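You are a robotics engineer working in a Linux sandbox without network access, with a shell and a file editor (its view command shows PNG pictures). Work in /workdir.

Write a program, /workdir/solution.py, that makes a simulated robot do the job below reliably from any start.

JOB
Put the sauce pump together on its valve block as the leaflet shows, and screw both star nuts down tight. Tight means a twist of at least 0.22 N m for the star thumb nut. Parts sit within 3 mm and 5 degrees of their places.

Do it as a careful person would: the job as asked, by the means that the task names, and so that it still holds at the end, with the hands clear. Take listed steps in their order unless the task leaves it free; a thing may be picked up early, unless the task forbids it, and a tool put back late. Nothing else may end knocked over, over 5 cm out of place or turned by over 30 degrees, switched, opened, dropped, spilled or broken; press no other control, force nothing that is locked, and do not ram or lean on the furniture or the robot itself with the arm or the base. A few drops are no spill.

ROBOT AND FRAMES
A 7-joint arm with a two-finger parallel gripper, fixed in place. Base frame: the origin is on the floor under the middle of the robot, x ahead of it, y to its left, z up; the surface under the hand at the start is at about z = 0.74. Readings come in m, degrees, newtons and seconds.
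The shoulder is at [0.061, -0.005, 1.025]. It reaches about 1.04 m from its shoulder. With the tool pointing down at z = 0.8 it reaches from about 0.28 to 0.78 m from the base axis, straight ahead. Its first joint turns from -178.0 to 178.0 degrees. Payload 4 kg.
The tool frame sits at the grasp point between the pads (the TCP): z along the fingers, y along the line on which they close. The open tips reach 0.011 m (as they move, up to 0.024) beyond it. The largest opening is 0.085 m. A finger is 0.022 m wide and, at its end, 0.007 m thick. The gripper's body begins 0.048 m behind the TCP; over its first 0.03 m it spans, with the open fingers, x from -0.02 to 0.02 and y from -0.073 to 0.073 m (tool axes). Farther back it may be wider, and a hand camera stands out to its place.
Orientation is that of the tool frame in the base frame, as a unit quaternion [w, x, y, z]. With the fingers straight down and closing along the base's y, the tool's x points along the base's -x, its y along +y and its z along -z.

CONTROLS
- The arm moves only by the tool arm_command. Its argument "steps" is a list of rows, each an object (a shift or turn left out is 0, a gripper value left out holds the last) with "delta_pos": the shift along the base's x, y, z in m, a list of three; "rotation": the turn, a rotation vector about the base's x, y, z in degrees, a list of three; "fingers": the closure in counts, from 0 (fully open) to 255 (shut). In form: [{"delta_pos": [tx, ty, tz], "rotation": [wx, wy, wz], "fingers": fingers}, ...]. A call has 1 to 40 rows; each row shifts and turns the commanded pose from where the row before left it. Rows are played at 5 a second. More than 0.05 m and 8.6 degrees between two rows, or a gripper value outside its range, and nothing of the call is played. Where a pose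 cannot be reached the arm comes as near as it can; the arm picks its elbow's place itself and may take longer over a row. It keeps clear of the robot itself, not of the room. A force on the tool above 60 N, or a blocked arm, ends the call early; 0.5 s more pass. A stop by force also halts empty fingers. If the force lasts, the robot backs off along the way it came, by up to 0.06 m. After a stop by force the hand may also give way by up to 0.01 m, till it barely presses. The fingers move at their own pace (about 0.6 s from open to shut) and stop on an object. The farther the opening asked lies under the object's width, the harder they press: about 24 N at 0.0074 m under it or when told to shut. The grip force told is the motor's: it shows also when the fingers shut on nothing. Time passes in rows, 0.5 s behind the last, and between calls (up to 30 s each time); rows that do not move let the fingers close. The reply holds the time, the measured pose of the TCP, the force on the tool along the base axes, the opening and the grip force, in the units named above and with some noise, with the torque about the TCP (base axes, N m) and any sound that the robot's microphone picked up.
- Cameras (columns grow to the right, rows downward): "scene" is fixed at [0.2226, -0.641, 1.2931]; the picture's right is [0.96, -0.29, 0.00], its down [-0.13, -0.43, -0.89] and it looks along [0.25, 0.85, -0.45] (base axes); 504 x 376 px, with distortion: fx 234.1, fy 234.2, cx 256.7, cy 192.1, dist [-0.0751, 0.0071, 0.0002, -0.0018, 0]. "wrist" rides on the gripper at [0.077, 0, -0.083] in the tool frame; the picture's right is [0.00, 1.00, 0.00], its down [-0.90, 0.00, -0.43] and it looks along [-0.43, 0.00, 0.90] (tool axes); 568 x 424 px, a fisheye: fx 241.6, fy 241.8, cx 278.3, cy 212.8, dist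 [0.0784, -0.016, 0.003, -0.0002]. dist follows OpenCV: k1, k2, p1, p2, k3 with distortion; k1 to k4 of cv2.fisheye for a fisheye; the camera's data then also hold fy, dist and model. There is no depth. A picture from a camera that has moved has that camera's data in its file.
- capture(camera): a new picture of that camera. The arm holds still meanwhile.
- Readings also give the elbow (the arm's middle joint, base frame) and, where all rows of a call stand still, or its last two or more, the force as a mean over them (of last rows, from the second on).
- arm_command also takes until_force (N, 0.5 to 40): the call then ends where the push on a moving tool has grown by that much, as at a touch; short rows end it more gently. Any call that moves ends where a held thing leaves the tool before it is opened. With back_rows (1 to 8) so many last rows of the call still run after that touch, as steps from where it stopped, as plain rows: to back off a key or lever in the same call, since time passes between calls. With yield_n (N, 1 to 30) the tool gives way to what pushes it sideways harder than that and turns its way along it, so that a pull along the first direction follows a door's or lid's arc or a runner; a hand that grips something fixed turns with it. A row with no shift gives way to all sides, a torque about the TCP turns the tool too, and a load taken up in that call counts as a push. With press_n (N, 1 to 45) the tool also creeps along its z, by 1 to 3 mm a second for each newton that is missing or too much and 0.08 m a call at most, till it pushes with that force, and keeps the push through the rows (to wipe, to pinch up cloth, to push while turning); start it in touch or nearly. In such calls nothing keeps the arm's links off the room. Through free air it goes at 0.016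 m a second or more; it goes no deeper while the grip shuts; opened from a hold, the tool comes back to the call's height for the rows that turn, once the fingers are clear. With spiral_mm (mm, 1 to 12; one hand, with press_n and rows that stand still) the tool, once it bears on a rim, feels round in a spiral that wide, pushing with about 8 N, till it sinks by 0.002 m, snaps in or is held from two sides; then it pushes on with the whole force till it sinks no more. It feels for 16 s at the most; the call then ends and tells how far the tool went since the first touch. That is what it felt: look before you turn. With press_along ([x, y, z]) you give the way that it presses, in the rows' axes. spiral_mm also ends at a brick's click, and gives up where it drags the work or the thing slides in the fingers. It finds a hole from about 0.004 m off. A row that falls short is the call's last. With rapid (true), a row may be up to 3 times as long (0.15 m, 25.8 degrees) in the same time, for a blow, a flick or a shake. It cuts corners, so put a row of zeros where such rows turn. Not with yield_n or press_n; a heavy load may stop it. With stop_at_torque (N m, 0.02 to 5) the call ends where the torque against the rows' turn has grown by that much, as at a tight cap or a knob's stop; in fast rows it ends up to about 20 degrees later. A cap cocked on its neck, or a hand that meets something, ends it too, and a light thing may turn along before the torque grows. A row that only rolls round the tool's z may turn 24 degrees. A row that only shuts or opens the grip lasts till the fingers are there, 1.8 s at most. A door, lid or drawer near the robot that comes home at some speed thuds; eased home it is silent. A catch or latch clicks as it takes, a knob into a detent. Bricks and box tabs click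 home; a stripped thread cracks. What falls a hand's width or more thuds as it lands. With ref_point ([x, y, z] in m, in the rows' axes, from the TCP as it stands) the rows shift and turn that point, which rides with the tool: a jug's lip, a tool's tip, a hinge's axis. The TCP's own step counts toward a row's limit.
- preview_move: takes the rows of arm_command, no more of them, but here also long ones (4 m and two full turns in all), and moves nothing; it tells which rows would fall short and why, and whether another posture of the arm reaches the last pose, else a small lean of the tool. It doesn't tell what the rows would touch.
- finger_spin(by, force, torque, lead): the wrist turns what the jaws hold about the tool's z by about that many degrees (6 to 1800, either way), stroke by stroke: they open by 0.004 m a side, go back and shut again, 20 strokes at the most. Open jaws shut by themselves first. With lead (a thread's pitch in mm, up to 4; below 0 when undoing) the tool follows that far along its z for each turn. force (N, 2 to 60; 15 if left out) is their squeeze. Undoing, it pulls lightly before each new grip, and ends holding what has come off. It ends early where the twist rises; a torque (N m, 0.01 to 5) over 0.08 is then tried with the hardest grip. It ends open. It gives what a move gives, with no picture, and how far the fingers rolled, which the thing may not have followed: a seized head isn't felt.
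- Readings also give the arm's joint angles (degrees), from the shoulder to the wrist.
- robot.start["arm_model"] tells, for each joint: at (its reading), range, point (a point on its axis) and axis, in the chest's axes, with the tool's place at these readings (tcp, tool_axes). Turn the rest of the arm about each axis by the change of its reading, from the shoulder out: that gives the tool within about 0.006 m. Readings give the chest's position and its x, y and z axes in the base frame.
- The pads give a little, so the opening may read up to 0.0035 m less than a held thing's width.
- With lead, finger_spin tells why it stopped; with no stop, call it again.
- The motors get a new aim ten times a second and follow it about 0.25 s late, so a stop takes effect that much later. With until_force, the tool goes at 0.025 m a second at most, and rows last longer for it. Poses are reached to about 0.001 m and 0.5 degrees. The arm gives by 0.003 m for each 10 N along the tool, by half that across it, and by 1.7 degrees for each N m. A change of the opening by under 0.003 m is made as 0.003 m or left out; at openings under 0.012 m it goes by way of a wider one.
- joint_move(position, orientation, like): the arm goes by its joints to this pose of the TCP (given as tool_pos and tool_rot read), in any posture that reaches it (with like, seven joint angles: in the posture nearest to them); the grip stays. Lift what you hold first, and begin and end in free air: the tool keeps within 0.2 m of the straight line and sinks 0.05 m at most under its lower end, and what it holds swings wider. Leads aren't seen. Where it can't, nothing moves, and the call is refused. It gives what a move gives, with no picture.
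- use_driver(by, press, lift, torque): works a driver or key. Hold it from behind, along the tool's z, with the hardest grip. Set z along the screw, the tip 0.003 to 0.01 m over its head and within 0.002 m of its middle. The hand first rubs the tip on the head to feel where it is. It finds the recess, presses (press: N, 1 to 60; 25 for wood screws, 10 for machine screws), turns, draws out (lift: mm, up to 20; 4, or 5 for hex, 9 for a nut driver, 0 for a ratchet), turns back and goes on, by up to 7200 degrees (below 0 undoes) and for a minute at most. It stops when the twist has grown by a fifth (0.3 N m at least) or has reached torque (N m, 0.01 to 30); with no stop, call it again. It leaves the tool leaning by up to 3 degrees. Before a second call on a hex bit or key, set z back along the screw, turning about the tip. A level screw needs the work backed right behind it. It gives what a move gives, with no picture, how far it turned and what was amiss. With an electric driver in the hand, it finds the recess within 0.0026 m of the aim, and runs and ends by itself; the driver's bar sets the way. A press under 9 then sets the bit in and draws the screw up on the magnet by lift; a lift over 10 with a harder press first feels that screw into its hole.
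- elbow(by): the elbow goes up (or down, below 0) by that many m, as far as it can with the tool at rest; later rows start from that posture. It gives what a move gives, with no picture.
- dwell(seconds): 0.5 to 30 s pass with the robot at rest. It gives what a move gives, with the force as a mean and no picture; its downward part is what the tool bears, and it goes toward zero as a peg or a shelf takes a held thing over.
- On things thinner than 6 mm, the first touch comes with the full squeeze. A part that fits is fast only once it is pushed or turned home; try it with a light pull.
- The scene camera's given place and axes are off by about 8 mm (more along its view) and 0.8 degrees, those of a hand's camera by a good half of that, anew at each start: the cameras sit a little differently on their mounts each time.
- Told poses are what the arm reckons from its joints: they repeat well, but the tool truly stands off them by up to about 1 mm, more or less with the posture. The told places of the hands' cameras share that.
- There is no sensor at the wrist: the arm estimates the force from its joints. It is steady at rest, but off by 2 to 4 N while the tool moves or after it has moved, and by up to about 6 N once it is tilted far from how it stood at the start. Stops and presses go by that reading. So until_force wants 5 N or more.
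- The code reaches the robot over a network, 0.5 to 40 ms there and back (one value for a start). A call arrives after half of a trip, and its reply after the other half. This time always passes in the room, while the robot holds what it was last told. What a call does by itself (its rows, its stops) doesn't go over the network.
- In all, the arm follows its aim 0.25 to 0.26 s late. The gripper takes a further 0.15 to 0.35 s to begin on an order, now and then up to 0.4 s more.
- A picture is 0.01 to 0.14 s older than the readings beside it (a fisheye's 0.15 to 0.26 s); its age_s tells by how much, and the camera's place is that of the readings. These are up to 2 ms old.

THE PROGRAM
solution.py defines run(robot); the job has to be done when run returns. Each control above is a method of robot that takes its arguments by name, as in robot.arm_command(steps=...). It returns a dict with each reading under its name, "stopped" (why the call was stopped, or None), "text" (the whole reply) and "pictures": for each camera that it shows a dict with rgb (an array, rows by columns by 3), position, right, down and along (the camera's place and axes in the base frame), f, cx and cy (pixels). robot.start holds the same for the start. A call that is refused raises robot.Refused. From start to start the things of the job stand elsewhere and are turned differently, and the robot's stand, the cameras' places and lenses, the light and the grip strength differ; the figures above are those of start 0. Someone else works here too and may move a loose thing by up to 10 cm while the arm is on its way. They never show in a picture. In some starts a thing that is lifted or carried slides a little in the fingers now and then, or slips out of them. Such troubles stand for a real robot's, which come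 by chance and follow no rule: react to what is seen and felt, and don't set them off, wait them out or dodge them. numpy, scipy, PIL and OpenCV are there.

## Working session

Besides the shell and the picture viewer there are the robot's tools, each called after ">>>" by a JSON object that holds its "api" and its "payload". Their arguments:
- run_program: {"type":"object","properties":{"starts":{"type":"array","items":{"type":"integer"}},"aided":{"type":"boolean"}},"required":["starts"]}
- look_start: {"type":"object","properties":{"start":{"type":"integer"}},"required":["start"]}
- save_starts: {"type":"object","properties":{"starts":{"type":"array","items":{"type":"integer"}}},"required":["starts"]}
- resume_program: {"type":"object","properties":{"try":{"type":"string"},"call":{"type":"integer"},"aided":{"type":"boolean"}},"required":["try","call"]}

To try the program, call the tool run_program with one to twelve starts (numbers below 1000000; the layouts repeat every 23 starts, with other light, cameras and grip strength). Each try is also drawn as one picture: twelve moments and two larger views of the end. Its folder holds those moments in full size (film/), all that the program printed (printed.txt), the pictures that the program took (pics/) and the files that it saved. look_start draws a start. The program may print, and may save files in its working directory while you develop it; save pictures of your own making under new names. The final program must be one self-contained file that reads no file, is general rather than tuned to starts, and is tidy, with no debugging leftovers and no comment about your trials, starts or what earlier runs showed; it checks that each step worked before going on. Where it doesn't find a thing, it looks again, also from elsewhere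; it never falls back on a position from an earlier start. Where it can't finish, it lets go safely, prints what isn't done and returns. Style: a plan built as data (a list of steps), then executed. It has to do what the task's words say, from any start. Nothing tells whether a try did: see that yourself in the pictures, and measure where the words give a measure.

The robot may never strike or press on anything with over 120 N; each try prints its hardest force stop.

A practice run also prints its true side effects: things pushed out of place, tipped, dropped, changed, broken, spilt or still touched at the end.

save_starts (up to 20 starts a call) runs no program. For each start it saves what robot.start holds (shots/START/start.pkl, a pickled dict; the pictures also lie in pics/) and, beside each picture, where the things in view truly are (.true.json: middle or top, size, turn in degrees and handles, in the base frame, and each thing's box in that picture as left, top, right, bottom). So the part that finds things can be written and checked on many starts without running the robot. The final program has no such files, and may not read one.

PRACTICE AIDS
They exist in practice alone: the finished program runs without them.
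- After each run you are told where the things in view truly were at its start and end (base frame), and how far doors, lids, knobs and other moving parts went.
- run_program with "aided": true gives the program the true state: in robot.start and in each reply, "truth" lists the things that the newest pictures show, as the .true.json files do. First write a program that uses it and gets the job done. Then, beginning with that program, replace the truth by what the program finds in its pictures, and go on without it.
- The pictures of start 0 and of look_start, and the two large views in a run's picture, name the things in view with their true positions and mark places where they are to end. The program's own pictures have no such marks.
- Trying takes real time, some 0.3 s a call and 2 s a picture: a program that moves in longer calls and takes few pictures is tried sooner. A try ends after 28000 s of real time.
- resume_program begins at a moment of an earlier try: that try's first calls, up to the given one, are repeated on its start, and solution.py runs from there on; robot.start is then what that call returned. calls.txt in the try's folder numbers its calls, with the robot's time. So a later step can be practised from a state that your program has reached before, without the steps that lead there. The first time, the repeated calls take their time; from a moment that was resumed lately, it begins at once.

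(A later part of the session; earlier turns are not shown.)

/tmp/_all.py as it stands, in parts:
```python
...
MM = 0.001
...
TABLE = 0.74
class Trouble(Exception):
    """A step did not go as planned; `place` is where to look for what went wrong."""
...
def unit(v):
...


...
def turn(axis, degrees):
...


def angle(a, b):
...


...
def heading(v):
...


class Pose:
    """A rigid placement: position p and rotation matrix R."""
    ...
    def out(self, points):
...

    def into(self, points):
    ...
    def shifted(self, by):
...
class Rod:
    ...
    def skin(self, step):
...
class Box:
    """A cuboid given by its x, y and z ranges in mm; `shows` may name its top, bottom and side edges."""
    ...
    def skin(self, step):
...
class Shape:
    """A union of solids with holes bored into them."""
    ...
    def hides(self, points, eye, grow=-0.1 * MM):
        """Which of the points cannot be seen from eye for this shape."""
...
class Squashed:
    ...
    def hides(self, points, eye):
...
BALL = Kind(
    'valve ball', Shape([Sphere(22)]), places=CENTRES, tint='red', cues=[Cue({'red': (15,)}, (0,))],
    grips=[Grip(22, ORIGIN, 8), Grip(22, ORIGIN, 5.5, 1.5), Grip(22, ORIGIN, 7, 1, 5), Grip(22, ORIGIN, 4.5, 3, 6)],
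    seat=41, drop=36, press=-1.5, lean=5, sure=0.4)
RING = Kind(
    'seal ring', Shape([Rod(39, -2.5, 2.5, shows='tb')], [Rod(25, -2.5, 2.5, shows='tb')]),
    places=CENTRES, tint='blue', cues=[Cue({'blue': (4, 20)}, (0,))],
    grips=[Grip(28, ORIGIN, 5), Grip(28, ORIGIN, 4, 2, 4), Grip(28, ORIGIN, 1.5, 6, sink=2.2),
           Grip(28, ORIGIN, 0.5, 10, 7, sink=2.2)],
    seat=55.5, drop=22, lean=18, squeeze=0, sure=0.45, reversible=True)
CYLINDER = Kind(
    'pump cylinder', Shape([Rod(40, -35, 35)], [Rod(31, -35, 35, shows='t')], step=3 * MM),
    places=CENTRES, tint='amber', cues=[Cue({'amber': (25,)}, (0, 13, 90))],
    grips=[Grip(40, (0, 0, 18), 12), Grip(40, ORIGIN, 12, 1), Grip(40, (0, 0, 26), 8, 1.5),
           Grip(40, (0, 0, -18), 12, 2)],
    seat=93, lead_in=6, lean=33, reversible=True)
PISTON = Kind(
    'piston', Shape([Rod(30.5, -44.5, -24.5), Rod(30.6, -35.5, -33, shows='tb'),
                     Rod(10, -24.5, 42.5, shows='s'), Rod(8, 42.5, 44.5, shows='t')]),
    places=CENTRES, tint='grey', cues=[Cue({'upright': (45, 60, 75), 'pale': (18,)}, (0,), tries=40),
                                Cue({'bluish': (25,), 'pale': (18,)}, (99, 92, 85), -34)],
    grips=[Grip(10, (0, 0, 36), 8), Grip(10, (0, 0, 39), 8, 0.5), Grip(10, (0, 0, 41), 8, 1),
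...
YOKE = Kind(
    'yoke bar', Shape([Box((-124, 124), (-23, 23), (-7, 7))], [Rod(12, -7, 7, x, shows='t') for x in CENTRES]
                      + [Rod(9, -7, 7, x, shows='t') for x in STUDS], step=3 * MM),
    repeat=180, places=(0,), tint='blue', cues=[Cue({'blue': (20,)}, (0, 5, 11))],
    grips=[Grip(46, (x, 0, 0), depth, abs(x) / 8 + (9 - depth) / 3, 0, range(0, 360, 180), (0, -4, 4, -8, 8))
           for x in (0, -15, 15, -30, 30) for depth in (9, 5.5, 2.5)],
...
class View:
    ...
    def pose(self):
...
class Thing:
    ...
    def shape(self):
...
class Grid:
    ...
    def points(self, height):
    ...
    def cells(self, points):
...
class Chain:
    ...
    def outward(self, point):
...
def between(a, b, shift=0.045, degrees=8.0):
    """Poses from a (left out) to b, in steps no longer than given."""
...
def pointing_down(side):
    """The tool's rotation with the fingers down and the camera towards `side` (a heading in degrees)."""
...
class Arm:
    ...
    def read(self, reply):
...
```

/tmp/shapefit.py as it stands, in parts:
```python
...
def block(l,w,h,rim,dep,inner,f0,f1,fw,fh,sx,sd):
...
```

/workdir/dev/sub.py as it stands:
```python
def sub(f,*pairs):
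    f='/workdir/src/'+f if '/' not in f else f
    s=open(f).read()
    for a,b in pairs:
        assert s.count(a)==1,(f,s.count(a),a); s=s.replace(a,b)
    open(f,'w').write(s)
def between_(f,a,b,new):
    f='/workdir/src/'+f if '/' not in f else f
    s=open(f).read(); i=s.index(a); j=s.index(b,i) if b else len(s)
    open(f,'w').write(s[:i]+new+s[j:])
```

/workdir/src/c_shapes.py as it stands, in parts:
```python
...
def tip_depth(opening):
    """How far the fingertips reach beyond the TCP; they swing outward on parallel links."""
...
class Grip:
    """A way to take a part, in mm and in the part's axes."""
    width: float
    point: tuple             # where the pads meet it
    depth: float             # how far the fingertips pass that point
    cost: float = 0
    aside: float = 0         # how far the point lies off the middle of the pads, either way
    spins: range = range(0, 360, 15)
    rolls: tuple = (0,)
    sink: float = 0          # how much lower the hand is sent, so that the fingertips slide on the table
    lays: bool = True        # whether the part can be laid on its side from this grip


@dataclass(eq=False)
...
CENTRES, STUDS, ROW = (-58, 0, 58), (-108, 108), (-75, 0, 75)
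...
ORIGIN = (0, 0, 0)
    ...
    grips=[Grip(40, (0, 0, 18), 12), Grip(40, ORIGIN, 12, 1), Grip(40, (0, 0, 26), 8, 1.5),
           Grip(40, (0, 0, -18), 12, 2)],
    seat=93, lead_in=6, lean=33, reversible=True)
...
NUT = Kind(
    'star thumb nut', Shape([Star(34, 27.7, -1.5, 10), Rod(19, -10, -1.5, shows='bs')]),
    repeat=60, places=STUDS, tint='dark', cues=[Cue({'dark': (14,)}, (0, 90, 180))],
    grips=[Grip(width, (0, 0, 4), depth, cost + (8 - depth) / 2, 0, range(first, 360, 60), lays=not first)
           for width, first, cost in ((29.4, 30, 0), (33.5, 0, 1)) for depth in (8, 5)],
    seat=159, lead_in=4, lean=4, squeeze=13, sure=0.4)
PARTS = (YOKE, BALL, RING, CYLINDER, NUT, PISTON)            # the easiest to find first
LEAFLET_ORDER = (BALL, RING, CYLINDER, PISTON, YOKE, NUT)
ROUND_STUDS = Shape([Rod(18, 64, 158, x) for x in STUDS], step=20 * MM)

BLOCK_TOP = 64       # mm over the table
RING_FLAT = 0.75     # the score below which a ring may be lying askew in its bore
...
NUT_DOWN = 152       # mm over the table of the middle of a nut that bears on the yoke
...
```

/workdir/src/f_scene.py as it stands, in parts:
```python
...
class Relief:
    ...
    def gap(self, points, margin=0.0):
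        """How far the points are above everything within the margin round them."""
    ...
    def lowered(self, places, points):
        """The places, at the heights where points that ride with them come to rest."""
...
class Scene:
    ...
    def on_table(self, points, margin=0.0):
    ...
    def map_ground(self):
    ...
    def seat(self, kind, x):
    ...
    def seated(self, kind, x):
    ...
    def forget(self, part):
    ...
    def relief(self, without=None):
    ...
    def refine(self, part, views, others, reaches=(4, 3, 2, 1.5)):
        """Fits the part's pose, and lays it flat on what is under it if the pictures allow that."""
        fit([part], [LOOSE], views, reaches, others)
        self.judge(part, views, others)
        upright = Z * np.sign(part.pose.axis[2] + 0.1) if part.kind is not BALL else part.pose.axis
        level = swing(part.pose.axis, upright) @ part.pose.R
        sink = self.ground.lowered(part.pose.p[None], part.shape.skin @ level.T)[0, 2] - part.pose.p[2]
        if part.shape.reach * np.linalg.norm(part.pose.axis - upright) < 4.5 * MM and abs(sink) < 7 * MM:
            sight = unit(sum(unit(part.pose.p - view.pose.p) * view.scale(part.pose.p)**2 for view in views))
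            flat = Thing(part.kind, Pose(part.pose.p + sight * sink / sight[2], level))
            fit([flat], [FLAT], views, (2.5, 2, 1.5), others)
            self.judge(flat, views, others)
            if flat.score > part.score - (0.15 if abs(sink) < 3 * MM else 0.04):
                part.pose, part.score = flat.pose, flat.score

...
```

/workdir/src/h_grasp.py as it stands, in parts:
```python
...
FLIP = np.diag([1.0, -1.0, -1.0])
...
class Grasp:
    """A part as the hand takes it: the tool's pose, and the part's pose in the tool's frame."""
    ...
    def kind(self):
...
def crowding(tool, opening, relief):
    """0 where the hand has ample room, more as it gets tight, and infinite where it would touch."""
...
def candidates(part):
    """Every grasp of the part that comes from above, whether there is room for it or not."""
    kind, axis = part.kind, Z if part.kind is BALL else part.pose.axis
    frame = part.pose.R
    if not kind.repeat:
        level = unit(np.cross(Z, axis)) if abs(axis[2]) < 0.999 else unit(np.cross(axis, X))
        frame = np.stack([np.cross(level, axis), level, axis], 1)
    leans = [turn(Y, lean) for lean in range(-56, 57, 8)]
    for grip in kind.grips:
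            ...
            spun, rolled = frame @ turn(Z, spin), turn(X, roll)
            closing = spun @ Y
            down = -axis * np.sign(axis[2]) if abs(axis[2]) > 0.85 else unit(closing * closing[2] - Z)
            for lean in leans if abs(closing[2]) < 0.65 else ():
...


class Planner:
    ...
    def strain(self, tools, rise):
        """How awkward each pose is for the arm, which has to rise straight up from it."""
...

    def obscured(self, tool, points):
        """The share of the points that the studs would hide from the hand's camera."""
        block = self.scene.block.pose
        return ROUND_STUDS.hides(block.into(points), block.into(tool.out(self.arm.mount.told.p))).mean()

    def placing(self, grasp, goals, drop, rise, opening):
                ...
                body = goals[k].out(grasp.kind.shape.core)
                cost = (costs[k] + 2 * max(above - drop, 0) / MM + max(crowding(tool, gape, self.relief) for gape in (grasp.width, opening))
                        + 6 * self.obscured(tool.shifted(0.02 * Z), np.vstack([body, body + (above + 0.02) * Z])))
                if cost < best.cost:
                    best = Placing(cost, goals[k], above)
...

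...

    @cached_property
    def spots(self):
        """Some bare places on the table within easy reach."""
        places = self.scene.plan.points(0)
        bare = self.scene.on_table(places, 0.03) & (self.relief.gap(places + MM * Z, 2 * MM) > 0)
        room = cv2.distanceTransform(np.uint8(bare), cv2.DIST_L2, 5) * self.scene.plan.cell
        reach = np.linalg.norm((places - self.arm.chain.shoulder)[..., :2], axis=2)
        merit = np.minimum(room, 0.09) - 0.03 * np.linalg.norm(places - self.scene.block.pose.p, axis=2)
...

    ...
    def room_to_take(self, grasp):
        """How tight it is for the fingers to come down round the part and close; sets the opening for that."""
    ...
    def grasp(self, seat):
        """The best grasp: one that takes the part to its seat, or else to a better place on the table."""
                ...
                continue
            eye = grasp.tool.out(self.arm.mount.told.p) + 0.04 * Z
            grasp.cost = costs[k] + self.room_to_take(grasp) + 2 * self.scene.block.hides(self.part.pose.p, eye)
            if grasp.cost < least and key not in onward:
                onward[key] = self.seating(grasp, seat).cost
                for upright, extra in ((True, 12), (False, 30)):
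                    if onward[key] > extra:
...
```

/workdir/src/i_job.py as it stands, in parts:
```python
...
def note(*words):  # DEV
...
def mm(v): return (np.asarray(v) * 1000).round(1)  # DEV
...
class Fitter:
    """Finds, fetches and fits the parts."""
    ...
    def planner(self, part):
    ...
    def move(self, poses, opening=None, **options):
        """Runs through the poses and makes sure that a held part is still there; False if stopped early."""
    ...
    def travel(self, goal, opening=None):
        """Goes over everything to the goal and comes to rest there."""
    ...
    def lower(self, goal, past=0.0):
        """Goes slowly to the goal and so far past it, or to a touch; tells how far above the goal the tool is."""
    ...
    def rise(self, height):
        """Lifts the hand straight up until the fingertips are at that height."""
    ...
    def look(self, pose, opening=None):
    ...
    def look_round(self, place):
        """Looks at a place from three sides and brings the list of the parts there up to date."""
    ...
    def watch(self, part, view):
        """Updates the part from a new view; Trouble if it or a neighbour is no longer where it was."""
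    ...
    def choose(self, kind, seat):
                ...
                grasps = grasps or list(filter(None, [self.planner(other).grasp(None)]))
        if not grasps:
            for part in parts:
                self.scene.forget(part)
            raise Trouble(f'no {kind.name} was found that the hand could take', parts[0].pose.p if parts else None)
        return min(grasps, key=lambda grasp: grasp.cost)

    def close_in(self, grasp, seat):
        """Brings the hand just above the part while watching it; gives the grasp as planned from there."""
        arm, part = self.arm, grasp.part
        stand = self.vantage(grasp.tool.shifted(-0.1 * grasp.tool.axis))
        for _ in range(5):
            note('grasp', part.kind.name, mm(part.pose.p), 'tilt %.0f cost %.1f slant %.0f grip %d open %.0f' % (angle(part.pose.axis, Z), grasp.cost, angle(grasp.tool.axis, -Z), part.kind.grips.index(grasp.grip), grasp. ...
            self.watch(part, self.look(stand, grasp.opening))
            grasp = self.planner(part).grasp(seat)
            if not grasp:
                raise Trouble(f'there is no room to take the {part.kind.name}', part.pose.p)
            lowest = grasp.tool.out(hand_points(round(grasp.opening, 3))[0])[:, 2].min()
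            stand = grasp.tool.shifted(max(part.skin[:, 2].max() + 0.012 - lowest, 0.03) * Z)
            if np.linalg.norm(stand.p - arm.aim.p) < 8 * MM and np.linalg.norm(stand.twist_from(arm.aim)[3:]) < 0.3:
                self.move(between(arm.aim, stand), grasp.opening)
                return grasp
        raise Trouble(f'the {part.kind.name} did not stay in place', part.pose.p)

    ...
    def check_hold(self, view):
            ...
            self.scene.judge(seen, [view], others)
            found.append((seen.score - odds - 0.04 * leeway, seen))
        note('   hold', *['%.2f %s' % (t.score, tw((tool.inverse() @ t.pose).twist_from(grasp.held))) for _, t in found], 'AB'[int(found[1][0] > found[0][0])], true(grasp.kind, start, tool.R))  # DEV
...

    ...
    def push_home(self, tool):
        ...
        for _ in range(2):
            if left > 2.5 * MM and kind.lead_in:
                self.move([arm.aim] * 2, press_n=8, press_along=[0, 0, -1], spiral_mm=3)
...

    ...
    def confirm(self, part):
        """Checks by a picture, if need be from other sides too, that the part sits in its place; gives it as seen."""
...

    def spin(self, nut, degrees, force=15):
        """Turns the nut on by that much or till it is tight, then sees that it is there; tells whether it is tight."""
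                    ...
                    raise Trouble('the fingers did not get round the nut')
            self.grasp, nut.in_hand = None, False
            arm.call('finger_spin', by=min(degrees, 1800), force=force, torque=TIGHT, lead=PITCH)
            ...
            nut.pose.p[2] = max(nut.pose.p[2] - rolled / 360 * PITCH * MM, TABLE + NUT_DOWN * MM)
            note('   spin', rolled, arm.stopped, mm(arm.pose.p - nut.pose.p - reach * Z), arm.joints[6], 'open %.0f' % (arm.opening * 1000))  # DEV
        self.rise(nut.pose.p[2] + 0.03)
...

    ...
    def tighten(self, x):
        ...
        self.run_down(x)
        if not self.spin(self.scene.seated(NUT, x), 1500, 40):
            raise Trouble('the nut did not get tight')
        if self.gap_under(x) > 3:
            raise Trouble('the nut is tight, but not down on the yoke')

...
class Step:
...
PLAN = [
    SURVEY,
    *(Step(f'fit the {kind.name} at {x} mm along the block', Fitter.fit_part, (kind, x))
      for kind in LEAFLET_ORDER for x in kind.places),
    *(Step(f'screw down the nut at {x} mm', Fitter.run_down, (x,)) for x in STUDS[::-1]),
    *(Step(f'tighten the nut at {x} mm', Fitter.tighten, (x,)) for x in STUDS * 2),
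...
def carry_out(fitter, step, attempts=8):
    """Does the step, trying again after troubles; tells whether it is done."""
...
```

View /tmp/m.png

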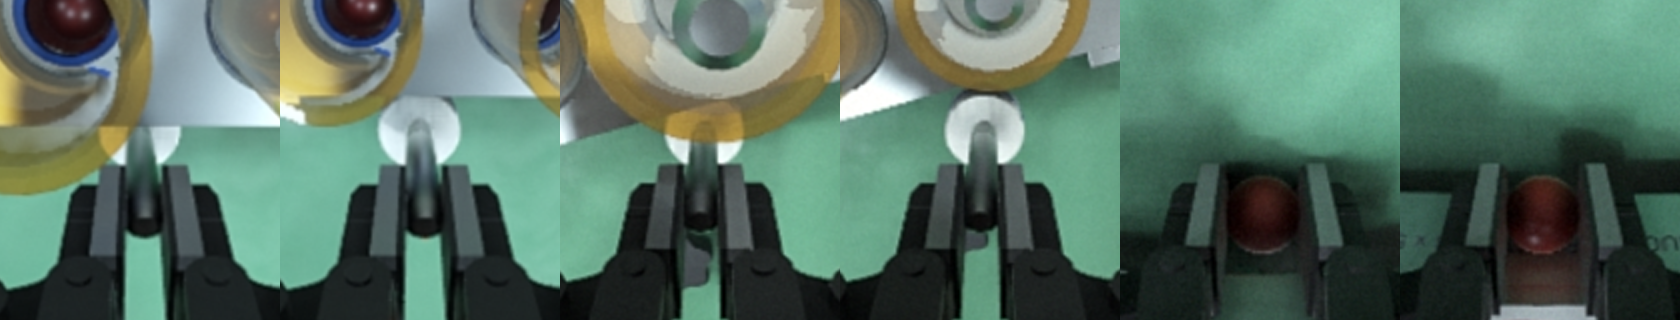

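```bash
cd /workdir && cat > /tmp/e.py <<'EOF'
exec(open('/workdir/dev/sub.py').read())
sub('c_shapes.py',
("""from this grip
""","""from this grip
    endwise: bool = False    # whether the pads close along the part's axis
"""),
("""           Grip(40, (0, 0, -18), 12, 2)],""","""           Grip(40, (0, 0, -18), 12, 2), Grip(70, ORIGIN, 6, 8, spins=range(0, 360, 180), endwise=True)],"""),
("""for depth in (8, 5)],
""","""for depth in (8, 5)]
    + [Grip(20, ORIGIN, 5, 8, spins=range(0, 360, 180), endwise=True)],
"""))
sub('f_scene.py',
("""        sink = self.ground.lowered(part.pose.p[None], part.shape.skin @ level.T)[0, 2] - part.pose.p[2]
        if part.shape.reach * np.linalg.norm(part.pose.axis - upright) < 4.5 * MM and abs(sink) < 7 * MM:
""","""        sink, sink_tilted = (self.ground.lowered(part.pose.p[None], part.shape.skin @ R.T)[0, 2] - part.pose.p[2]
                             for R in (level, part.pose.R))
        would_drop_flat = part.kind is NUT and sink < sink_tilted and angle(part.pose.axis, upright) < 35
        nearly_flat = part.shape.reach * np.linalg.norm(part.pose.axis - upright) < 4.5 * MM
        if (would_drop_flat or nearly_flat) and abs(sink) < 7 * MM:
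"""),
("part.score - (0.15 if abs(sink) < 3 * MM else 0.04):","part.score - (0.35 if would_drop_flat else 0.15 if abs(sink) < 3 * MM else 0.04):"))
sub('h_grasp.py',
("            closing = spun @ Y\n","            closing = axis * math.cos(math.radians(spin)) if grip.endwise else spun @ Y\n"),
("""            eye = grasp.tool.out(self.arm.mount.told.p) + 0.04 * Z
            grasp.cost = costs[k] + self.room_to_take(grasp) + 2 * self.scene.block.hides(self.part.pose.p, eye)
""","""            grasp.cost = costs[k] + self.room_to_take(grasp)
            if grasp.cost < least:
                grasp.cost += 4 * self.obscured(grasp.tool, self.part.pose.out(self.part.shape.core), ROUND_BLOCK)
"""),
('''    def obscured(self, tool, points):
        """The share of the points that the studs would hide from the hand's camera."""''','''    def obscured(self, tool, points, screen):
        """The share of the points that a screen standing with the block would hide from the hand's camera."""'''),
("return ROUND_STUDS.hides(","return screen.hides("),
("""                cost = (costs[k] + 2 * max(above - drop, 0) / MM + max(crowding(tool, gape, self.relief) for gape in (grasp.width, opening))
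                        + 6 * self.obscured(tool.shifted(0.02 * Z), np.vstack([body, body + (above + 0.02) * Z])))
""","""                body = np.vstack([body, body + (above + 0.02) * Z])
                cost = (costs[k] + 2 * max(above - drop, 0) / MM
                        + max(crowding(tool, gape, self.relief) for gape in (grasp.width, opening))
                        + 6 * self.obscured(tool.shifted(0.02 * Z), body, ROUND_STUDS))
"""),
('''    @cached_property
    def spots(self):
        """Some bare places on the table within easy reach."""
        places = self.scene.plan.points(0)
        bare = self.scene.on_table(places, 0.03) & (self.relief.gap(places + MM * Z, 2 * MM) > 0)
        room = cv2.distanceTransform(np.uint8(bare), cv2.DIST_L2, 5) * self.scene.plan.cell
''','''    def room_over(self, height):
        """A map of how far each place is from the table's edge and from anything taller than that."""
        places = self.scene.plan.points(height)
        bare = self.scene.on_table(places, 0.03) & (self.relief.gap(places, 2 * MM) > 0)
        return cv2.distanceTransform(np.uint8(bare), cv2.DIST_L2, 5) * self.scene.plan.cell

    @cached_property
    def spots(self):
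        """Some bare places on the table within easy reach."""
        places, room = self.scene.plan.points(0), self.room_over(MM)
'''))
s=open('/workdir/src/h_grasp.py').read().rstrip('\n')+'''

    def shove(self):
        """Poses between which the shut fingers can push the part to where it has more room; None if there are none."""
        middle, specks = self.part.pose.p, self.part.pose.out(self.part.shape.specks)
        low = specks[:, 2].min()
        room, best, least = self.room_over(low - TABLE + 2 * MM), None, math.inf
        for bearing in range(0, 360, 10):
            way = turn(Z, bearing) @ X
            slides = np.arange(0.02, 0.11, 0.01)[:, None] * way
            slides = slides[np.cumprod(self.relief.gap(specks + slides[:, None], -4 * MM).min(1) > -2 * MM) > 0]
            merits = np.minimum(room[self.scene.plan.cells(middle + slides)], 0.06) - 0.1 * slides @ way
            if not len(slides) or merits.max() < room[self.scene.plan.cells(middle)]:
                continue
            slide, behind = slides[merits.argmax()], middle + way * (((specks - middle) @ way).min() - 0.02)
            for side, lean, lift in itertools.product(range(0, 360, 90), (0, -15, 15, -30, 30), (0.15, 0.45)):
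                R = turn(way, lean) @ pointing_down(bearing + side)
                tip = [*behind[:2], low + 1.5 * MM + lift * (middle[2] - low) + abs(lean) * 0.15 * MM]
                path = [Pose(tip + share * (slide + 0.01 * way) - tip_depth(0) * R[:, 2], R) for share in (0, 0.5, 1)]
                cost = abs(lean) / 15 + lift - 200 * merits.max()
                if cost < least:
                    cost += max(crowding(tool, 0, self.relief) for tool in path) + crowding(path[0], 0, self.crowded)
                if cost < least:
                    cost += self.strain(path, 0.045).max()
                if cost < least:
                    best, least = (path[0], path[-1]), cost
        return best


'''
open('/workdir/src/h_grasp.py','w').write(s)
sub('c_shapes.py',("step=20 * MM)\n","step=20 * MM)\nROUND_BLOCK = Shape([Box((-124, 124), (-33, 33), (0, 66)), Box((-80, 80), (-21, 21), (66, 130))], step=20 * MM)\n"))
sub('i_job.py',
("found.append((seen.score - odds - 0.04 * leeway, seen))","found.append((seen.score - min(odds, 0.1) - 0.04 * leeway, seen))"),
("if left > 2.5 * MM and kind.lead_in:","if left > 2.5 * MM and kind.lead_in and kind is not NUT:"),
("""        if not grasps:
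            for part in parts:
                self.scene.forget(part)
            raise Trouble(f'no {kind.name} was found that the hand could take', parts[0].pose.p if parts else None)
        return min(grasps, key=lambda grasp: grasp.cost)
""",'''        if not grasps:
            stuck = next((part for part in parts if self.shove(part)), parts[0] if parts else None)
            for part in parts:
                self.scene.forget(part)
            raise Trouble(f'no {kind.name} lay so that the hand could take it', stuck and stuck.pose.p)
        return min(grasps, key=lambda grasp: grasp.cost)

    def shove(self, part):
        """Pushes a part out of a tight place with the shut fingers; tells whether it found a way to."""
        arm, path = self.arm, self.planner(part).shove()
        if path:
            start, end = path
            note('shove', part.kind.name, mm(start.p), mm(end.p - start.p), 'slant %.0f' % angle(start.axis, -Z))  # DEV
            self.failures.append(start)
            self.watch(part, self.look(start.shifted((part.skin[:, 2].max() + 0.06 - start.p[2]) * Z), 0))
            if self.lower(start) < 3 * MM:
                self.move(between(arm.aim, end, 4 * MM), until_force=9)
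                part.pose = part.pose.shifted(arm.aim.p - start.p)
                self.move([arm.aim.shifted(-5 * MM * unit(end.p - start.p))])
            self.rise(TABLE + 0.11)
        return bool(path)
'''))
between_('i_job.py',"    def spin(self, nut","            self.grasp, nut.in_hand = None, False",'''    def straddle(self, nut):
        """Brings the open fingers round a nut on its stud."""
        arm, grip = self.arm, NUT.grips[0]
        if np.linalg.norm((arm.aim.p - nut.pose.p)[:2]) > 4 * MM or not 0.04 < arm.opening < 0.06:
            self.rise(nut.pose.p[2] + 0.025)
            side = heading(arm.chain.outward(nut.pose.p)) - 60
            self.travel(Pose(nut.pose.p + 0.055 * Z, pointing_down(side)), 0.048)
        reach = tip_depth(grip.width * MM) + (grip.point[2] - grip.depth) * MM
        if self.lower(Pose(nut.pose.p + reach * Z, pointing_down(heading(arm.aim.R[:, 0])))) > 4 * MM:
            raise Trouble('the fingers did not get round the nut')

    def pull(self, nut):
        """Pulls lightly on a nut that turns idly: one that has missed the thread comes off, to be put on again."""
        arm, grip = self.arm, NUT.grips[0]
        self.straddle(nut)
        arm.grip((grip.width - NUT.squeeze) * MM)
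        held = Pose(arm.pose.into(nut.pose.p), FLIP @ turn(Z, 30 if arm.opening < 0.031 else 0))
        if self.move(between(arm.aim, arm.aim.shifted(0.03 * Z), 3 * MM), until_force=9):
            self.grasp, nut.seat, nut.in_hand = Grasp(nut, grip, arm.pose, held, 0, 0.048), None, True
            self.scene.map_ground()
        else:
            arm.grip(0.048)
            self.rise(nut.pose.p[2] + 0.03)

    def spin(self, nut, degrees, force=15):
        """Turns the nut on by that much or till it is tight, then sees that it is there; tells whether it is tight."""
        arm, tight = self.arm, False
        while degrees > 10 and not tight:
            if not self.grasp:
                self.straddle(nut)
''')
sub('i_job.py',
("mm(arm.pose.p - nut.pose.p - reach * Z)","mm(arm.pose.p - nut.pose.p - 0.0198 * Z)"),
("""1500, 40):
            raise""","""1500, 40):
            self.pull(self.scene.seated(NUT, x))
            raise"""))
EOF
python3 /tmp/e.py; grep -E " (97[89]\.[0-9]) s" runs/021_start50/calls.txt; grep -E " (35[0-9]\.[0-9]) s" runs/021_start53/calls.txt | tail -3
cat > dev/t_nut.py <<'EOF'
def test(f):
    sc=f.scene; sc.parts=[Thing(k,sc.seat(k,x),0.7,seat=x) for k in LEAFLET_ORDER for x in k.places]; sc.map_ground()
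    for x in STUDS: sc.seated(NUT,x).pose.p[2]=TABLE+NUT_DOWN*MM
    nut=sc.seated(NUT,108); f.rise(0.95); f.pull(nut); note('pulled the good one',f.grasp is not None)
    nut=sc.seated(NUT,-108); f.pull(nut); note('pulled the idle one',f.grasp is not None)
    for step in PLAN[-5:]:
        print(step.what,carry_out(f,step))
EOF
python3 dev/mkres.py runs/021_start50 dev/t_nut.py
```

```text
365 978.6 s arm_command
366 978.6 s capture
213 350.1 s capture
214 351.6 s arm_command
215 352.8 s arm_command
```

>>> {"api": "resume_program", "payload": {"try": "021_start50", "call": 366, "aided": true}}

```text
start 50: the program ran to its end; ended at 1279 s after 60 calls; force stops 0; side effects: none; picture: runs/022_start50/film.png
truly, at the start (base frame, m): valve ball middle [0.365, 0.495, 0.751], turned 91.0 degrees; seal ring middle [0.621, 0.54, 0.76], turned 68.0 degrees; pump cylinder middle [0.739, 0.226, 0.775], turned -58.0 degrees; piston middle [0.392, -0.168, 0.751], turned -100.0 degrees; valve ball middle [0.381, 0.324, 0.751], turned -108.0 degrees; seal ring middle [0.593, 0.471, 0.76], turned 68.0 degrees; pump cylinder middle [0.495, 0.156, 0.775], turned -67.0 degrees; piston middle [0.719, -0.172, 0.792], turned 128.0 degrees; valve ball middle [0.456, 0.214, 0.751], turned -111.0 degrees; seal ring middle [0.564, 0.402, 0.76], turned 68.0 degrees; pump cylinder middle [0.502, 0.04, 0.775], turned -133.0 degrees; piston middle [0.408, -0.023, 0.784], turned -19.0 degrees; yoke bar middle [0.624, -0.058, 0.751], turned 171.0 degrees; star thumb nut middle [0.62, -0.245, 0.758], turned 172.0 degrees; star thumb nut middle [0.437, 0.131, 0.75], turned 83.0 degrees; piston drain board middle [0.6, -0.211, 0.75], turned -100.0 degrees
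truly, at the end (base frame, m): pump cylinder middle [0.596, 0.178, 0.833], turned -88.0 degrees; piston middle [0.596, 0.178, 0.842], turned 27.0 degrees; pump cylinder middle [0.595, 0.061, 0.833], turned -110.0 degrees; piston middle [0.595, 0.119, 0.842], turned 158.0 degrees; pump cylinder middle [0.595, 0.119, 0.833], turned -148.0 degrees; piston middle [0.595, 0.061, 0.842], turned -3.0 degrees; yoke bar middle [0.595, 0.12, 0.875], turned 90.0 degrees; star thumb nut middle [0.595, 0.012, 0.892], turned 80.0 degrees; star thumb nut middle [0.595, 0.228, 0.892], turned 90.0 degrees; seal drain board middle [0.604, 0.466, 0.749], turned -112.0 degrees; leaflet middle [0.909, 0.129, 0.873], turned -87.0 degrees
 990.9    stop lag 0.9 stopped in row 4: the force on the tool changed by as much as was asked; the commanded pose now lies on the row's line, as far along as the tool got [-1.3, 0.6, -0.5]
 993.3 pulled the good one False
1000.9    stop lag 0.9 stopped in row 2: the force on the tool changed by as much as was asked; the commanded pose now lies on the row's line, as far along as the tool got [0.1, 0.9, -2.4]
1003.3 pulled the idle one False
1073.0    spin 860.0 None [ 0.1  0.6 -1.4] -174.3 open 50
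1134.2    spin 640.0 None [-0.1  0.4 -2. ] -104.8 open 50
1135.5    sighting 0.74 283 -0.1 0.3 0.9/-0.0 0.1 40.2 | TRUE 0.4 0.4 0.0 tilt 0 (0)
1140.2    stop lag 0.4 stopped in row 4: the force on the tool changed by as much as was asked; the commanded pose now lies on the row's line, as far along as the tool got [0.2, 0.1, -0.3]
tighten the nut at -108 mm: the nut did not get tight
1159.7 round [594.8  11.8 943.4]  lacking 0
1179.8    spin 32.0 the twist at the wrist rose to the torque asked for [ 0.7 -0.1 -0.1] -34.8 open 49
1181.1    sighting 0.73 270 -0.0 0.3 0.6/-0.0 0.0 19.3 | TRUE 0.4 0.4 0.0 tilt 0 (0)
tighten the nut at -108 mm True
1235.3    spin 347.0 the twist at the wrist rose to the torque asked for [-0.3  0.  -0.4] 3.0 open 44
1236.6    sighting 0.75 269 0.0 -0.2 0.4/0.0 -0.0 30.2 | TRUE 0.4 0.4 0.0 tilt 0 (0)
tighten the nut at 108 mm True
1256.0    spin 1.0 the twist at the wrist rose to the torque asked for [ 0.4  0.2 -0.2] -54.6 open 49
1257.3    sighting 0.69 274 0.0 0.2 1.1/-0.0 -0.0 20.3 | TRUE 0.4 0.4 0.0 tilt 0 (0)
tighten the nut at -108 mm True
1275.4    spin 0.0 the twist at the wrist rose to the torque asked for [-0.2  0.4  0.6] -52.3 open 46
1276.7    sighting 0.69 273 -0.1 0.3 0.7/-0.0 -0.0 29.9 | TRUE 0.4 0.4 0.0 tilt 0 (0)
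tighten the nut at 108 mm True
take the hand clear True
```

```bash
cd /workdir && cat > /tmp/e.py <<'EOF'
exec(open('/workdir/dev/sub.py').read())
sub('i_job.py',
("""            arm.grip(0.048)
            self.rise(nut.pose.p[2] + 0.03)
""",'''            arm.grip(0.048)
            self.leave(nut)

    def leave(self, nut):
        """Lifts the open fingers off the nut, and sees that it is on its stud and how high."""
        self.rise(nut.pose.p[2] + 0.03)
        height = self.confirm(nut).pose.p[2]
        if height > nut.pose.p[2] + 3 * MM:
            nut.pose.p[2] = height
        self.scene.map_ground()
'''),
("""        self.rise(nut.pose.p[2] + 0.03)
        height = self.confirm(nut).pose.p[2]
        if height > nut.pose.p[2] + 3 * MM:
            nut.pose.p[2] = height
        self.scene.map_ground()
        return tight""","""        self.leave(nut)
        return tight"""),
("Pulls lightly on a nut that turns idly: one that has missed the thread comes off, to be put on again.","Pulls lightly on a nut that turns idly: it then takes the thread, or comes off to be put on again."))
EOF
python3 /tmp/e.py
cat > dev/t_cyl.py <<'EOF'
def test(f):
    sc=f.scene; sc.parts=[p for p in sc.parts if p.kind in (PISTON,YOKE,NUT)]
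    sc.parts+=[Thing(k,sc.seat(k,x),0.7,seat=x) for k in (BALL,RING,CYLINDER) for x in k.places if (k,x)!=(CYLINDER,58)]; sc.map_ground()
    if NOEND: CYLINDER.grips=CYLINDER.grips[:4]
    f.look_round(np.array([0.365,-0.513,0.76]))
    print(carry_out(f,Step('cyl',Fitter.fit_part,(CYLINDER,58))))
NOEND=False
EOF
grep -E " (35[0-9]\.[0-9]|36[0-9]\.[0-9]) s" runs/021_start53/calls.txt | tail -6; python3 dev/mkres.py runs/021_start53 dev/t_cyl.py
```

```text
213 350.1 s capture
214 351.6 s arm_command
215 352.8 s arm_command
216 361.3 s arm_command
217 366.2 s arm_command
218 366.3 s capture
```

>>> {"api": "resume_program", "payload": {"try": "021_start53", "call": 220, "aided": true}}

```text
start 53: the program ran to its end; ended at 488 s after 64 calls; force stops 0; side effects: none; picture: runs/023_start53/film.png
truly, at the start (base frame, m): valve ball middle [0.723, -0.394, 0.751], turned -179.0 degrees; seal ring middle [0.59, -0.447, 0.76], turned 7.0 degrees; pump cylinder middle [0.576, -0.265, 0.76], turned 174.0 degrees; piston middle [0.174, -0.56, 0.784], turned 166.0 degrees; valve ball middle [0.474, -0.415, 0.759], turned 173.0 degrees; seal ring middle [0.515, -0.455, 0.76], turned 7.0 degrees; pump cylinder middle [0.374, -0.476, 0.779], turned 108.0 degrees; piston middle [-0.179, -0.655, 0.784], turned 139.0 degrees; valve ball middle [0.336, -0.383, 0.751], turned -120.0 degrees; seal ring middle [0.441, -0.464, 0.76], turned 7.0 degrees; pump cylinder middle [0.441, -0.655, 0.759], turned 9.0 degrees; piston middle [-0.185, -0.271, 0.784], turned 54.0 degrees; yoke bar middle [0.147, -0.346, 0.751], turned -175.0 degrees; star thumb nut middle [0.079, -0.583, 0.75], turned 102.0 degrees; star thumb nut middle [0.131, -0.432,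 0.75], turned -77.0 degrees; piston drain board middle [-0.08, -0.455, 0.75], turned -180.0 degrees
truly, at the end (base frame, m): pump cylinder middle [0.219, -0.495, 0.833], turned 62.0 degrees; piston middle [0.174, -0.56, 0.784], turned 166.0 degrees; pump cylinder middle [0.163, -0.495, 0.833], turned 103.0 degrees; piston middle [-0.179, -0.655, 0.784], turned 139.0 degrees; pump cylinder middle [0.279, -0.495, 0.833], turned 74.0 degrees; piston middle [-0.185, -0.271, 0.784], turned 54.0 degrees; yoke bar middle [0.147, -0.346, 0.751], turned -175.0 degrees; star thumb nut middle [0.079, -0.583, 0.75], turned 102.0 degrees; star thumb nut middle [0.131, -0.432, 0.75], turned -77.0 degrees; seal drain board middle [0.517, -0.467, 0.749], turned -173.0 degrees; leaflet middle [0.157, -0.788, 0.873], turned -179.0 degrees; piston drain board middle [-0.08, -0.455, 0.75], turned -180.0 degrees
.2 | TRUE 0.6 -0.1 0.2 tilt 90 (90)
 398.7    closed 69.5 37.9 off 0.1 -0.8 0.6/0.2 -0.2 -0.3 |
 398.7    taken 0.89 -0.7 0.2 0.7/-0.0 -0.0 -0.3 | TRUE 0.4 0.2 -0.1 tilt 90 (90)
 400.5    hold 0.78 -0.1 0.0 -0.2/-0.1 0.0 0.3 | 0.82 0.1 0.1 -0.5/0.0 4.0 0.1 | A TRUE 0.8 -0.0 -0.3 tilt 90 (90)
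 400.5 aside pump cylinder [-278. -496.  760.] tilt 90 drop 0.0
 407.5    hold 0.90 -0.1 0.1 0.3/-0.1 -0.0 -0.1 | 0.90 -0.3 0.1 0.5/-0.0 -0.1 -0.2 | A TRUE 0.8 -0.3 -0.2 tilt 90 (90)
 410.0    down 0.2 0.3 -0.8/-0.4 0.3 -0.2 |
 426.1 round [-278. -496.  760.] piston 0.75 tilt 0 cylinder 0.86 tilt 90 lacking 0
 426.1 grasp pump cylinder [-280.2 -517.3  760. ] tilt 90 cost 16.2 slant 32 grip 0 open 66
 433.2    watch pump cylinder True 0.79 (0.86) -0.0 -0.3 0.1/0.0 0.1 -0.1 | TRUE 0.2 0.6 -0.1 tilt 90 (90)
 433.2 grasp pump cylinder [-280.2 -517.6  760.1] tilt 90 cost 16.2 slant 32 grip 0 open 66
 439.5    watch pump cylinder True 0.78 (0.86) -0.0 0.1 -0.0/0.1 -0.0 0.0 | TRUE 0.3 0.5 -0.1 tilt 90 (90)
 449.4    closed 38.8 30.4 off -0.2 -0.3 -0.8/0.1 0.1 0.1 |
 449.4    taken 0.68 -0.4 0.1 -0.7/-0.0 0.2 -0.1 | TRUE 0.3 -0.9 -0.1 tilt 90 (90)
 451.2    hold 0.62 -0.1 -0.0 0.1/0.1 0.1 0.1 | 0.61 -0.1 -0.1 0.1/0.1 0.1 0.1 | A TRUE 0.4 -0.7 0.3 tilt 90 (90)
 451.2 aside pump cylinder [-278. -496.  775.] tilt 0 drop 0.0
 456.8    hold 0.63 0.8 0.1 -0.1/0.1 -1.4 0.1 | 0.77 0.3 0.1 1.1/0.1 -2.6 0.2 | B TRUE 0.9 -0.7 1.1 tilt 3 (0)
 459.5    down -0.4 -0.9 -0.7/0.0 -0.3 0.2 |
 463.0 grasp pump cylinder [-278. -496.  775.] tilt 0 cost 0.2 slant 0 grip 0 open 58
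 466.1    watch pump cylinder True 0.86 (0.86) 0.5 -1.1 -0.0/-0.0 -0.0 -0.0 | TRUE -0.5 0.1 0.0 tilt 0 (0)
 466.1 grasp pump cylinder [-277.5 -497.1  775. ] tilt 0 cost 0.2 slant 0 grip 0 open 58
 467.9    watch pump cylinder True 0.83 (0.86) -0.2 -0.0 -0.0/0.0 0.0 0.0 | TRUE -0.3 0.1 0.0 tilt 0 (0)
 473.6    closed 38.4 23.5 off -0.6 0.6 0.2/0.2 0.2 0.1 |
 473.6    taken 0.69 -0.3 0.1 0.1/0.0 0.1 -0.0 | TRUE 0.7 -0.7 0.1 tilt 0 (0)
 475.4    hold 0.73 -0.1 0.1 0.1/0.2 0.1 -0.0 | 0.73 -0.2 0.1 0.2/0.2 0.1 -0.0 | A TRUE 0.0 -0.4 -0.4 tilt 0 (0)
 475.4 seat pump cylinder cost 0.2 drop 0.0
 480.7    hold 0.62 -0.0 -0.1 0.0/-0.0 -0.1 -0.0 | 0.62 -0.1 -0.1 0.1/-0.1 -0.1 0.0 | A TRUE 0.4 -0.6 -0.5 tilt 0 (0)
 480.7    block -0.1 0.2 0.4/-0.0 -0.0 -0.1 | 0.87 649
 484.8    left 0.9 0.2 -0.6/-0.2 0.1 0.3 | [-2.0, 0.0, 1.7] [0.12, -0.22, 0.06]
 487.5    sighting 0.55 449 1.1 0.3 -0.0/0.3 -0.1 0.0 | TRUE 0.9 0.2 0.0 tilt 0 (0)
True
```

```bash
cd /workdir && ls && wc -l src/*.py && cat dev/t_cyl.py && cat dev/mkres.py && cat dev/build.sh && cat dev/wrap.py
```

```text
dev
pics
runs
shots
solution.py
src
start0
view
    86 src/a_head.py
   204 src/b_solids.py
   167 src/c_shapes.py
   153 src/d_view.py
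   197 src/e_fit.py
   225 src/f_scene.py
   172 src/g_arm.py
   247 src/h_grasp.py
   543 src/i_job.py
  1994 total
def test(f):
    sc=f.scene; sc.parts=[p for p in sc.parts if p.kind in (PISTON,YOKE,NUT)]
    sc.parts+=[Thing(k,sc.seat(k,x),0.7,seat=x) for k in (BALL,RING,CYLINDER) for x in k.places if (k,x)!=(CYLINDER,58)]; sc.map_ground()
    if NOEND: CYLINDER.grips=CYLINDER.grips[:4]
    f.look_round(np.array([0.365,-0.513,0.76]))
    print(carry_out(f,Step('cyl',Fitter.fit_part,(CYLINDER,58))))
NOEND=False
# mkres.py RUNDIR TESTFILE : solution.py that knows the block and the mount of that run and runs test(f) from TESTFILE
exec(open('/workdir/dev/lib.py').read())
d=sys.argv[1]; st=dict(records(d)[0][2]); st.pop('truth',None)
st['pictures']={'wrist':{k:v for k,v in st['pictures']['wrist'].items() if k!='rgb'}}
l=[l for l in open(d+'/log.txt') if ' after ' in l][0]; n=[float(x) for x in re.findall(r'-?\d+\.?\d*',l)]
s=int(d.split('start')[1]); e,o,T=load('/workdir/dev/scenes/%d.pkl'%(23+s%23))
def plain(x):
    if isinstance(x,np.ndarray): return x.tolist()
    if isinstance(x,dict): return {k:plain(v) for k,v in x.items()}
    if isinstance(x,(list,tuple)): return [plain(v) for v in x]
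    if isinstance(x,np.generic): return x.item()
    return x
code='''
STATE=%r
def run(robot):
    np.set_printoptions(suppress=True, precision=4, linewidth=200)
    st,n,o,T=STATE
    class R0: start=st
    f=Fitter(R0); f.arm.robot=robot
    f.arm.aim=f.arm.pose; f.arm.call('dwell',seconds=0.5); f.arm.aim=f.arm.pose
    f.arm.mount.error=Pose().nudged(np.r_[np.array(n[1:4])*MM,np.radians(n[4:7])])
    K={k.name:k for k in (BLOCK,SEAL_BOARD,PISTON_BOARD,LEAFLET)+PARTS}
    sc=Scene.__new__(Scene); sc.mount=f.arm.mount; o=np.float32(o); sc.outline=o; T=[Thing(K[k],Pose(p,R),0.6) for k,p,R in T]
    T[0].pose=Pose(np.array(n[7:10])*MM,turn(Z,n[10]))
    low,high=o.min(0),o.max(0); sc.plan,sc.fine=Grid(low-.03,high+.03,4*MM),Grid(low-.3,high+.3,2*MM)
    sc.block,sc.fixtures,sc.parts=T[0],T[:4],T[4:]; sc.map_ground(); f.scene=sc
    test(f)
'''%(plain((st,n,o,T)),)
open('/workdir/solution.py','w').write(_src+code+open(sys.argv[2]).read())
#!/bin/bash
cd /workdir; cat src/*.py "$@" dev/wrap.py > solution.py; python3 -m pyflakes solution.py 2>/dev/null | head; python3 -c "import ast;ast.parse(open('solution.py').read())"


# ---- development wrapper (not part of the final program)
import pickle as _pickle, sys as _sys, time as _time, traceback as _tb
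class _Recorder:
    def __init__(s, robot):
        s._r = robot; s.start = robot.start; s.Refused = robot.Refused; s._f = open('rec.pkl', 'wb'); s.n = 0; s.t0 = _time.time(); s.spent = {}
        s._save('start', {}, robot.start)
    def _save(s, name, kw, rep):
        rep = dict(rep)
        if rep.get('pictures'):
            rep['pictures'] = {k: {**v, 'rgb': cv2.imencode('.png', v['rgb'])[1]} for k, v in rep['pictures'].items() if k == 'wrist'}
        _pickle.dump((name, kw, rep), s._f); s._f.flush()
    def __getattr__(s, name):
        def call(**kw):
            t = _time.time(); s.n += 1
            try: rep = getattr(s._r, name)(**kw)
            except s.Refused as e:
                s._save(name, kw, {'refused': str(e)}); raise
            s.spent[name] = s.spent.get(name, 0) + _time.time() - t
            s._save(name, kw, rep)
            if rep.get('time_s', 0) > 2000: raise RuntimeError('dev time cap')
            return rep
        return call
_run = run
def run(robot):
    global REC
    out = _sys.stdout; _sys.stdout = open('log.txt', 'w', buffering=1)
    np.set_printoptions(suppress=True, precision=4, linewidth=200)
    REC = _Recorder(robot)
    try: _run(REC)
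    except Exception:
        print(_tb.format_exc()); print('CRASH', _tb.format_exc()[-300:], file=out)
    print('real %.0f cpu %.0f' % (_time.time() - REC.t0, _time.process_time()), {k: round(v) for k, v in REC.spent.items()}, 't0 %.0f' % REC.t0)
    _sys.stdout.close(); _sys.stdout = out
```

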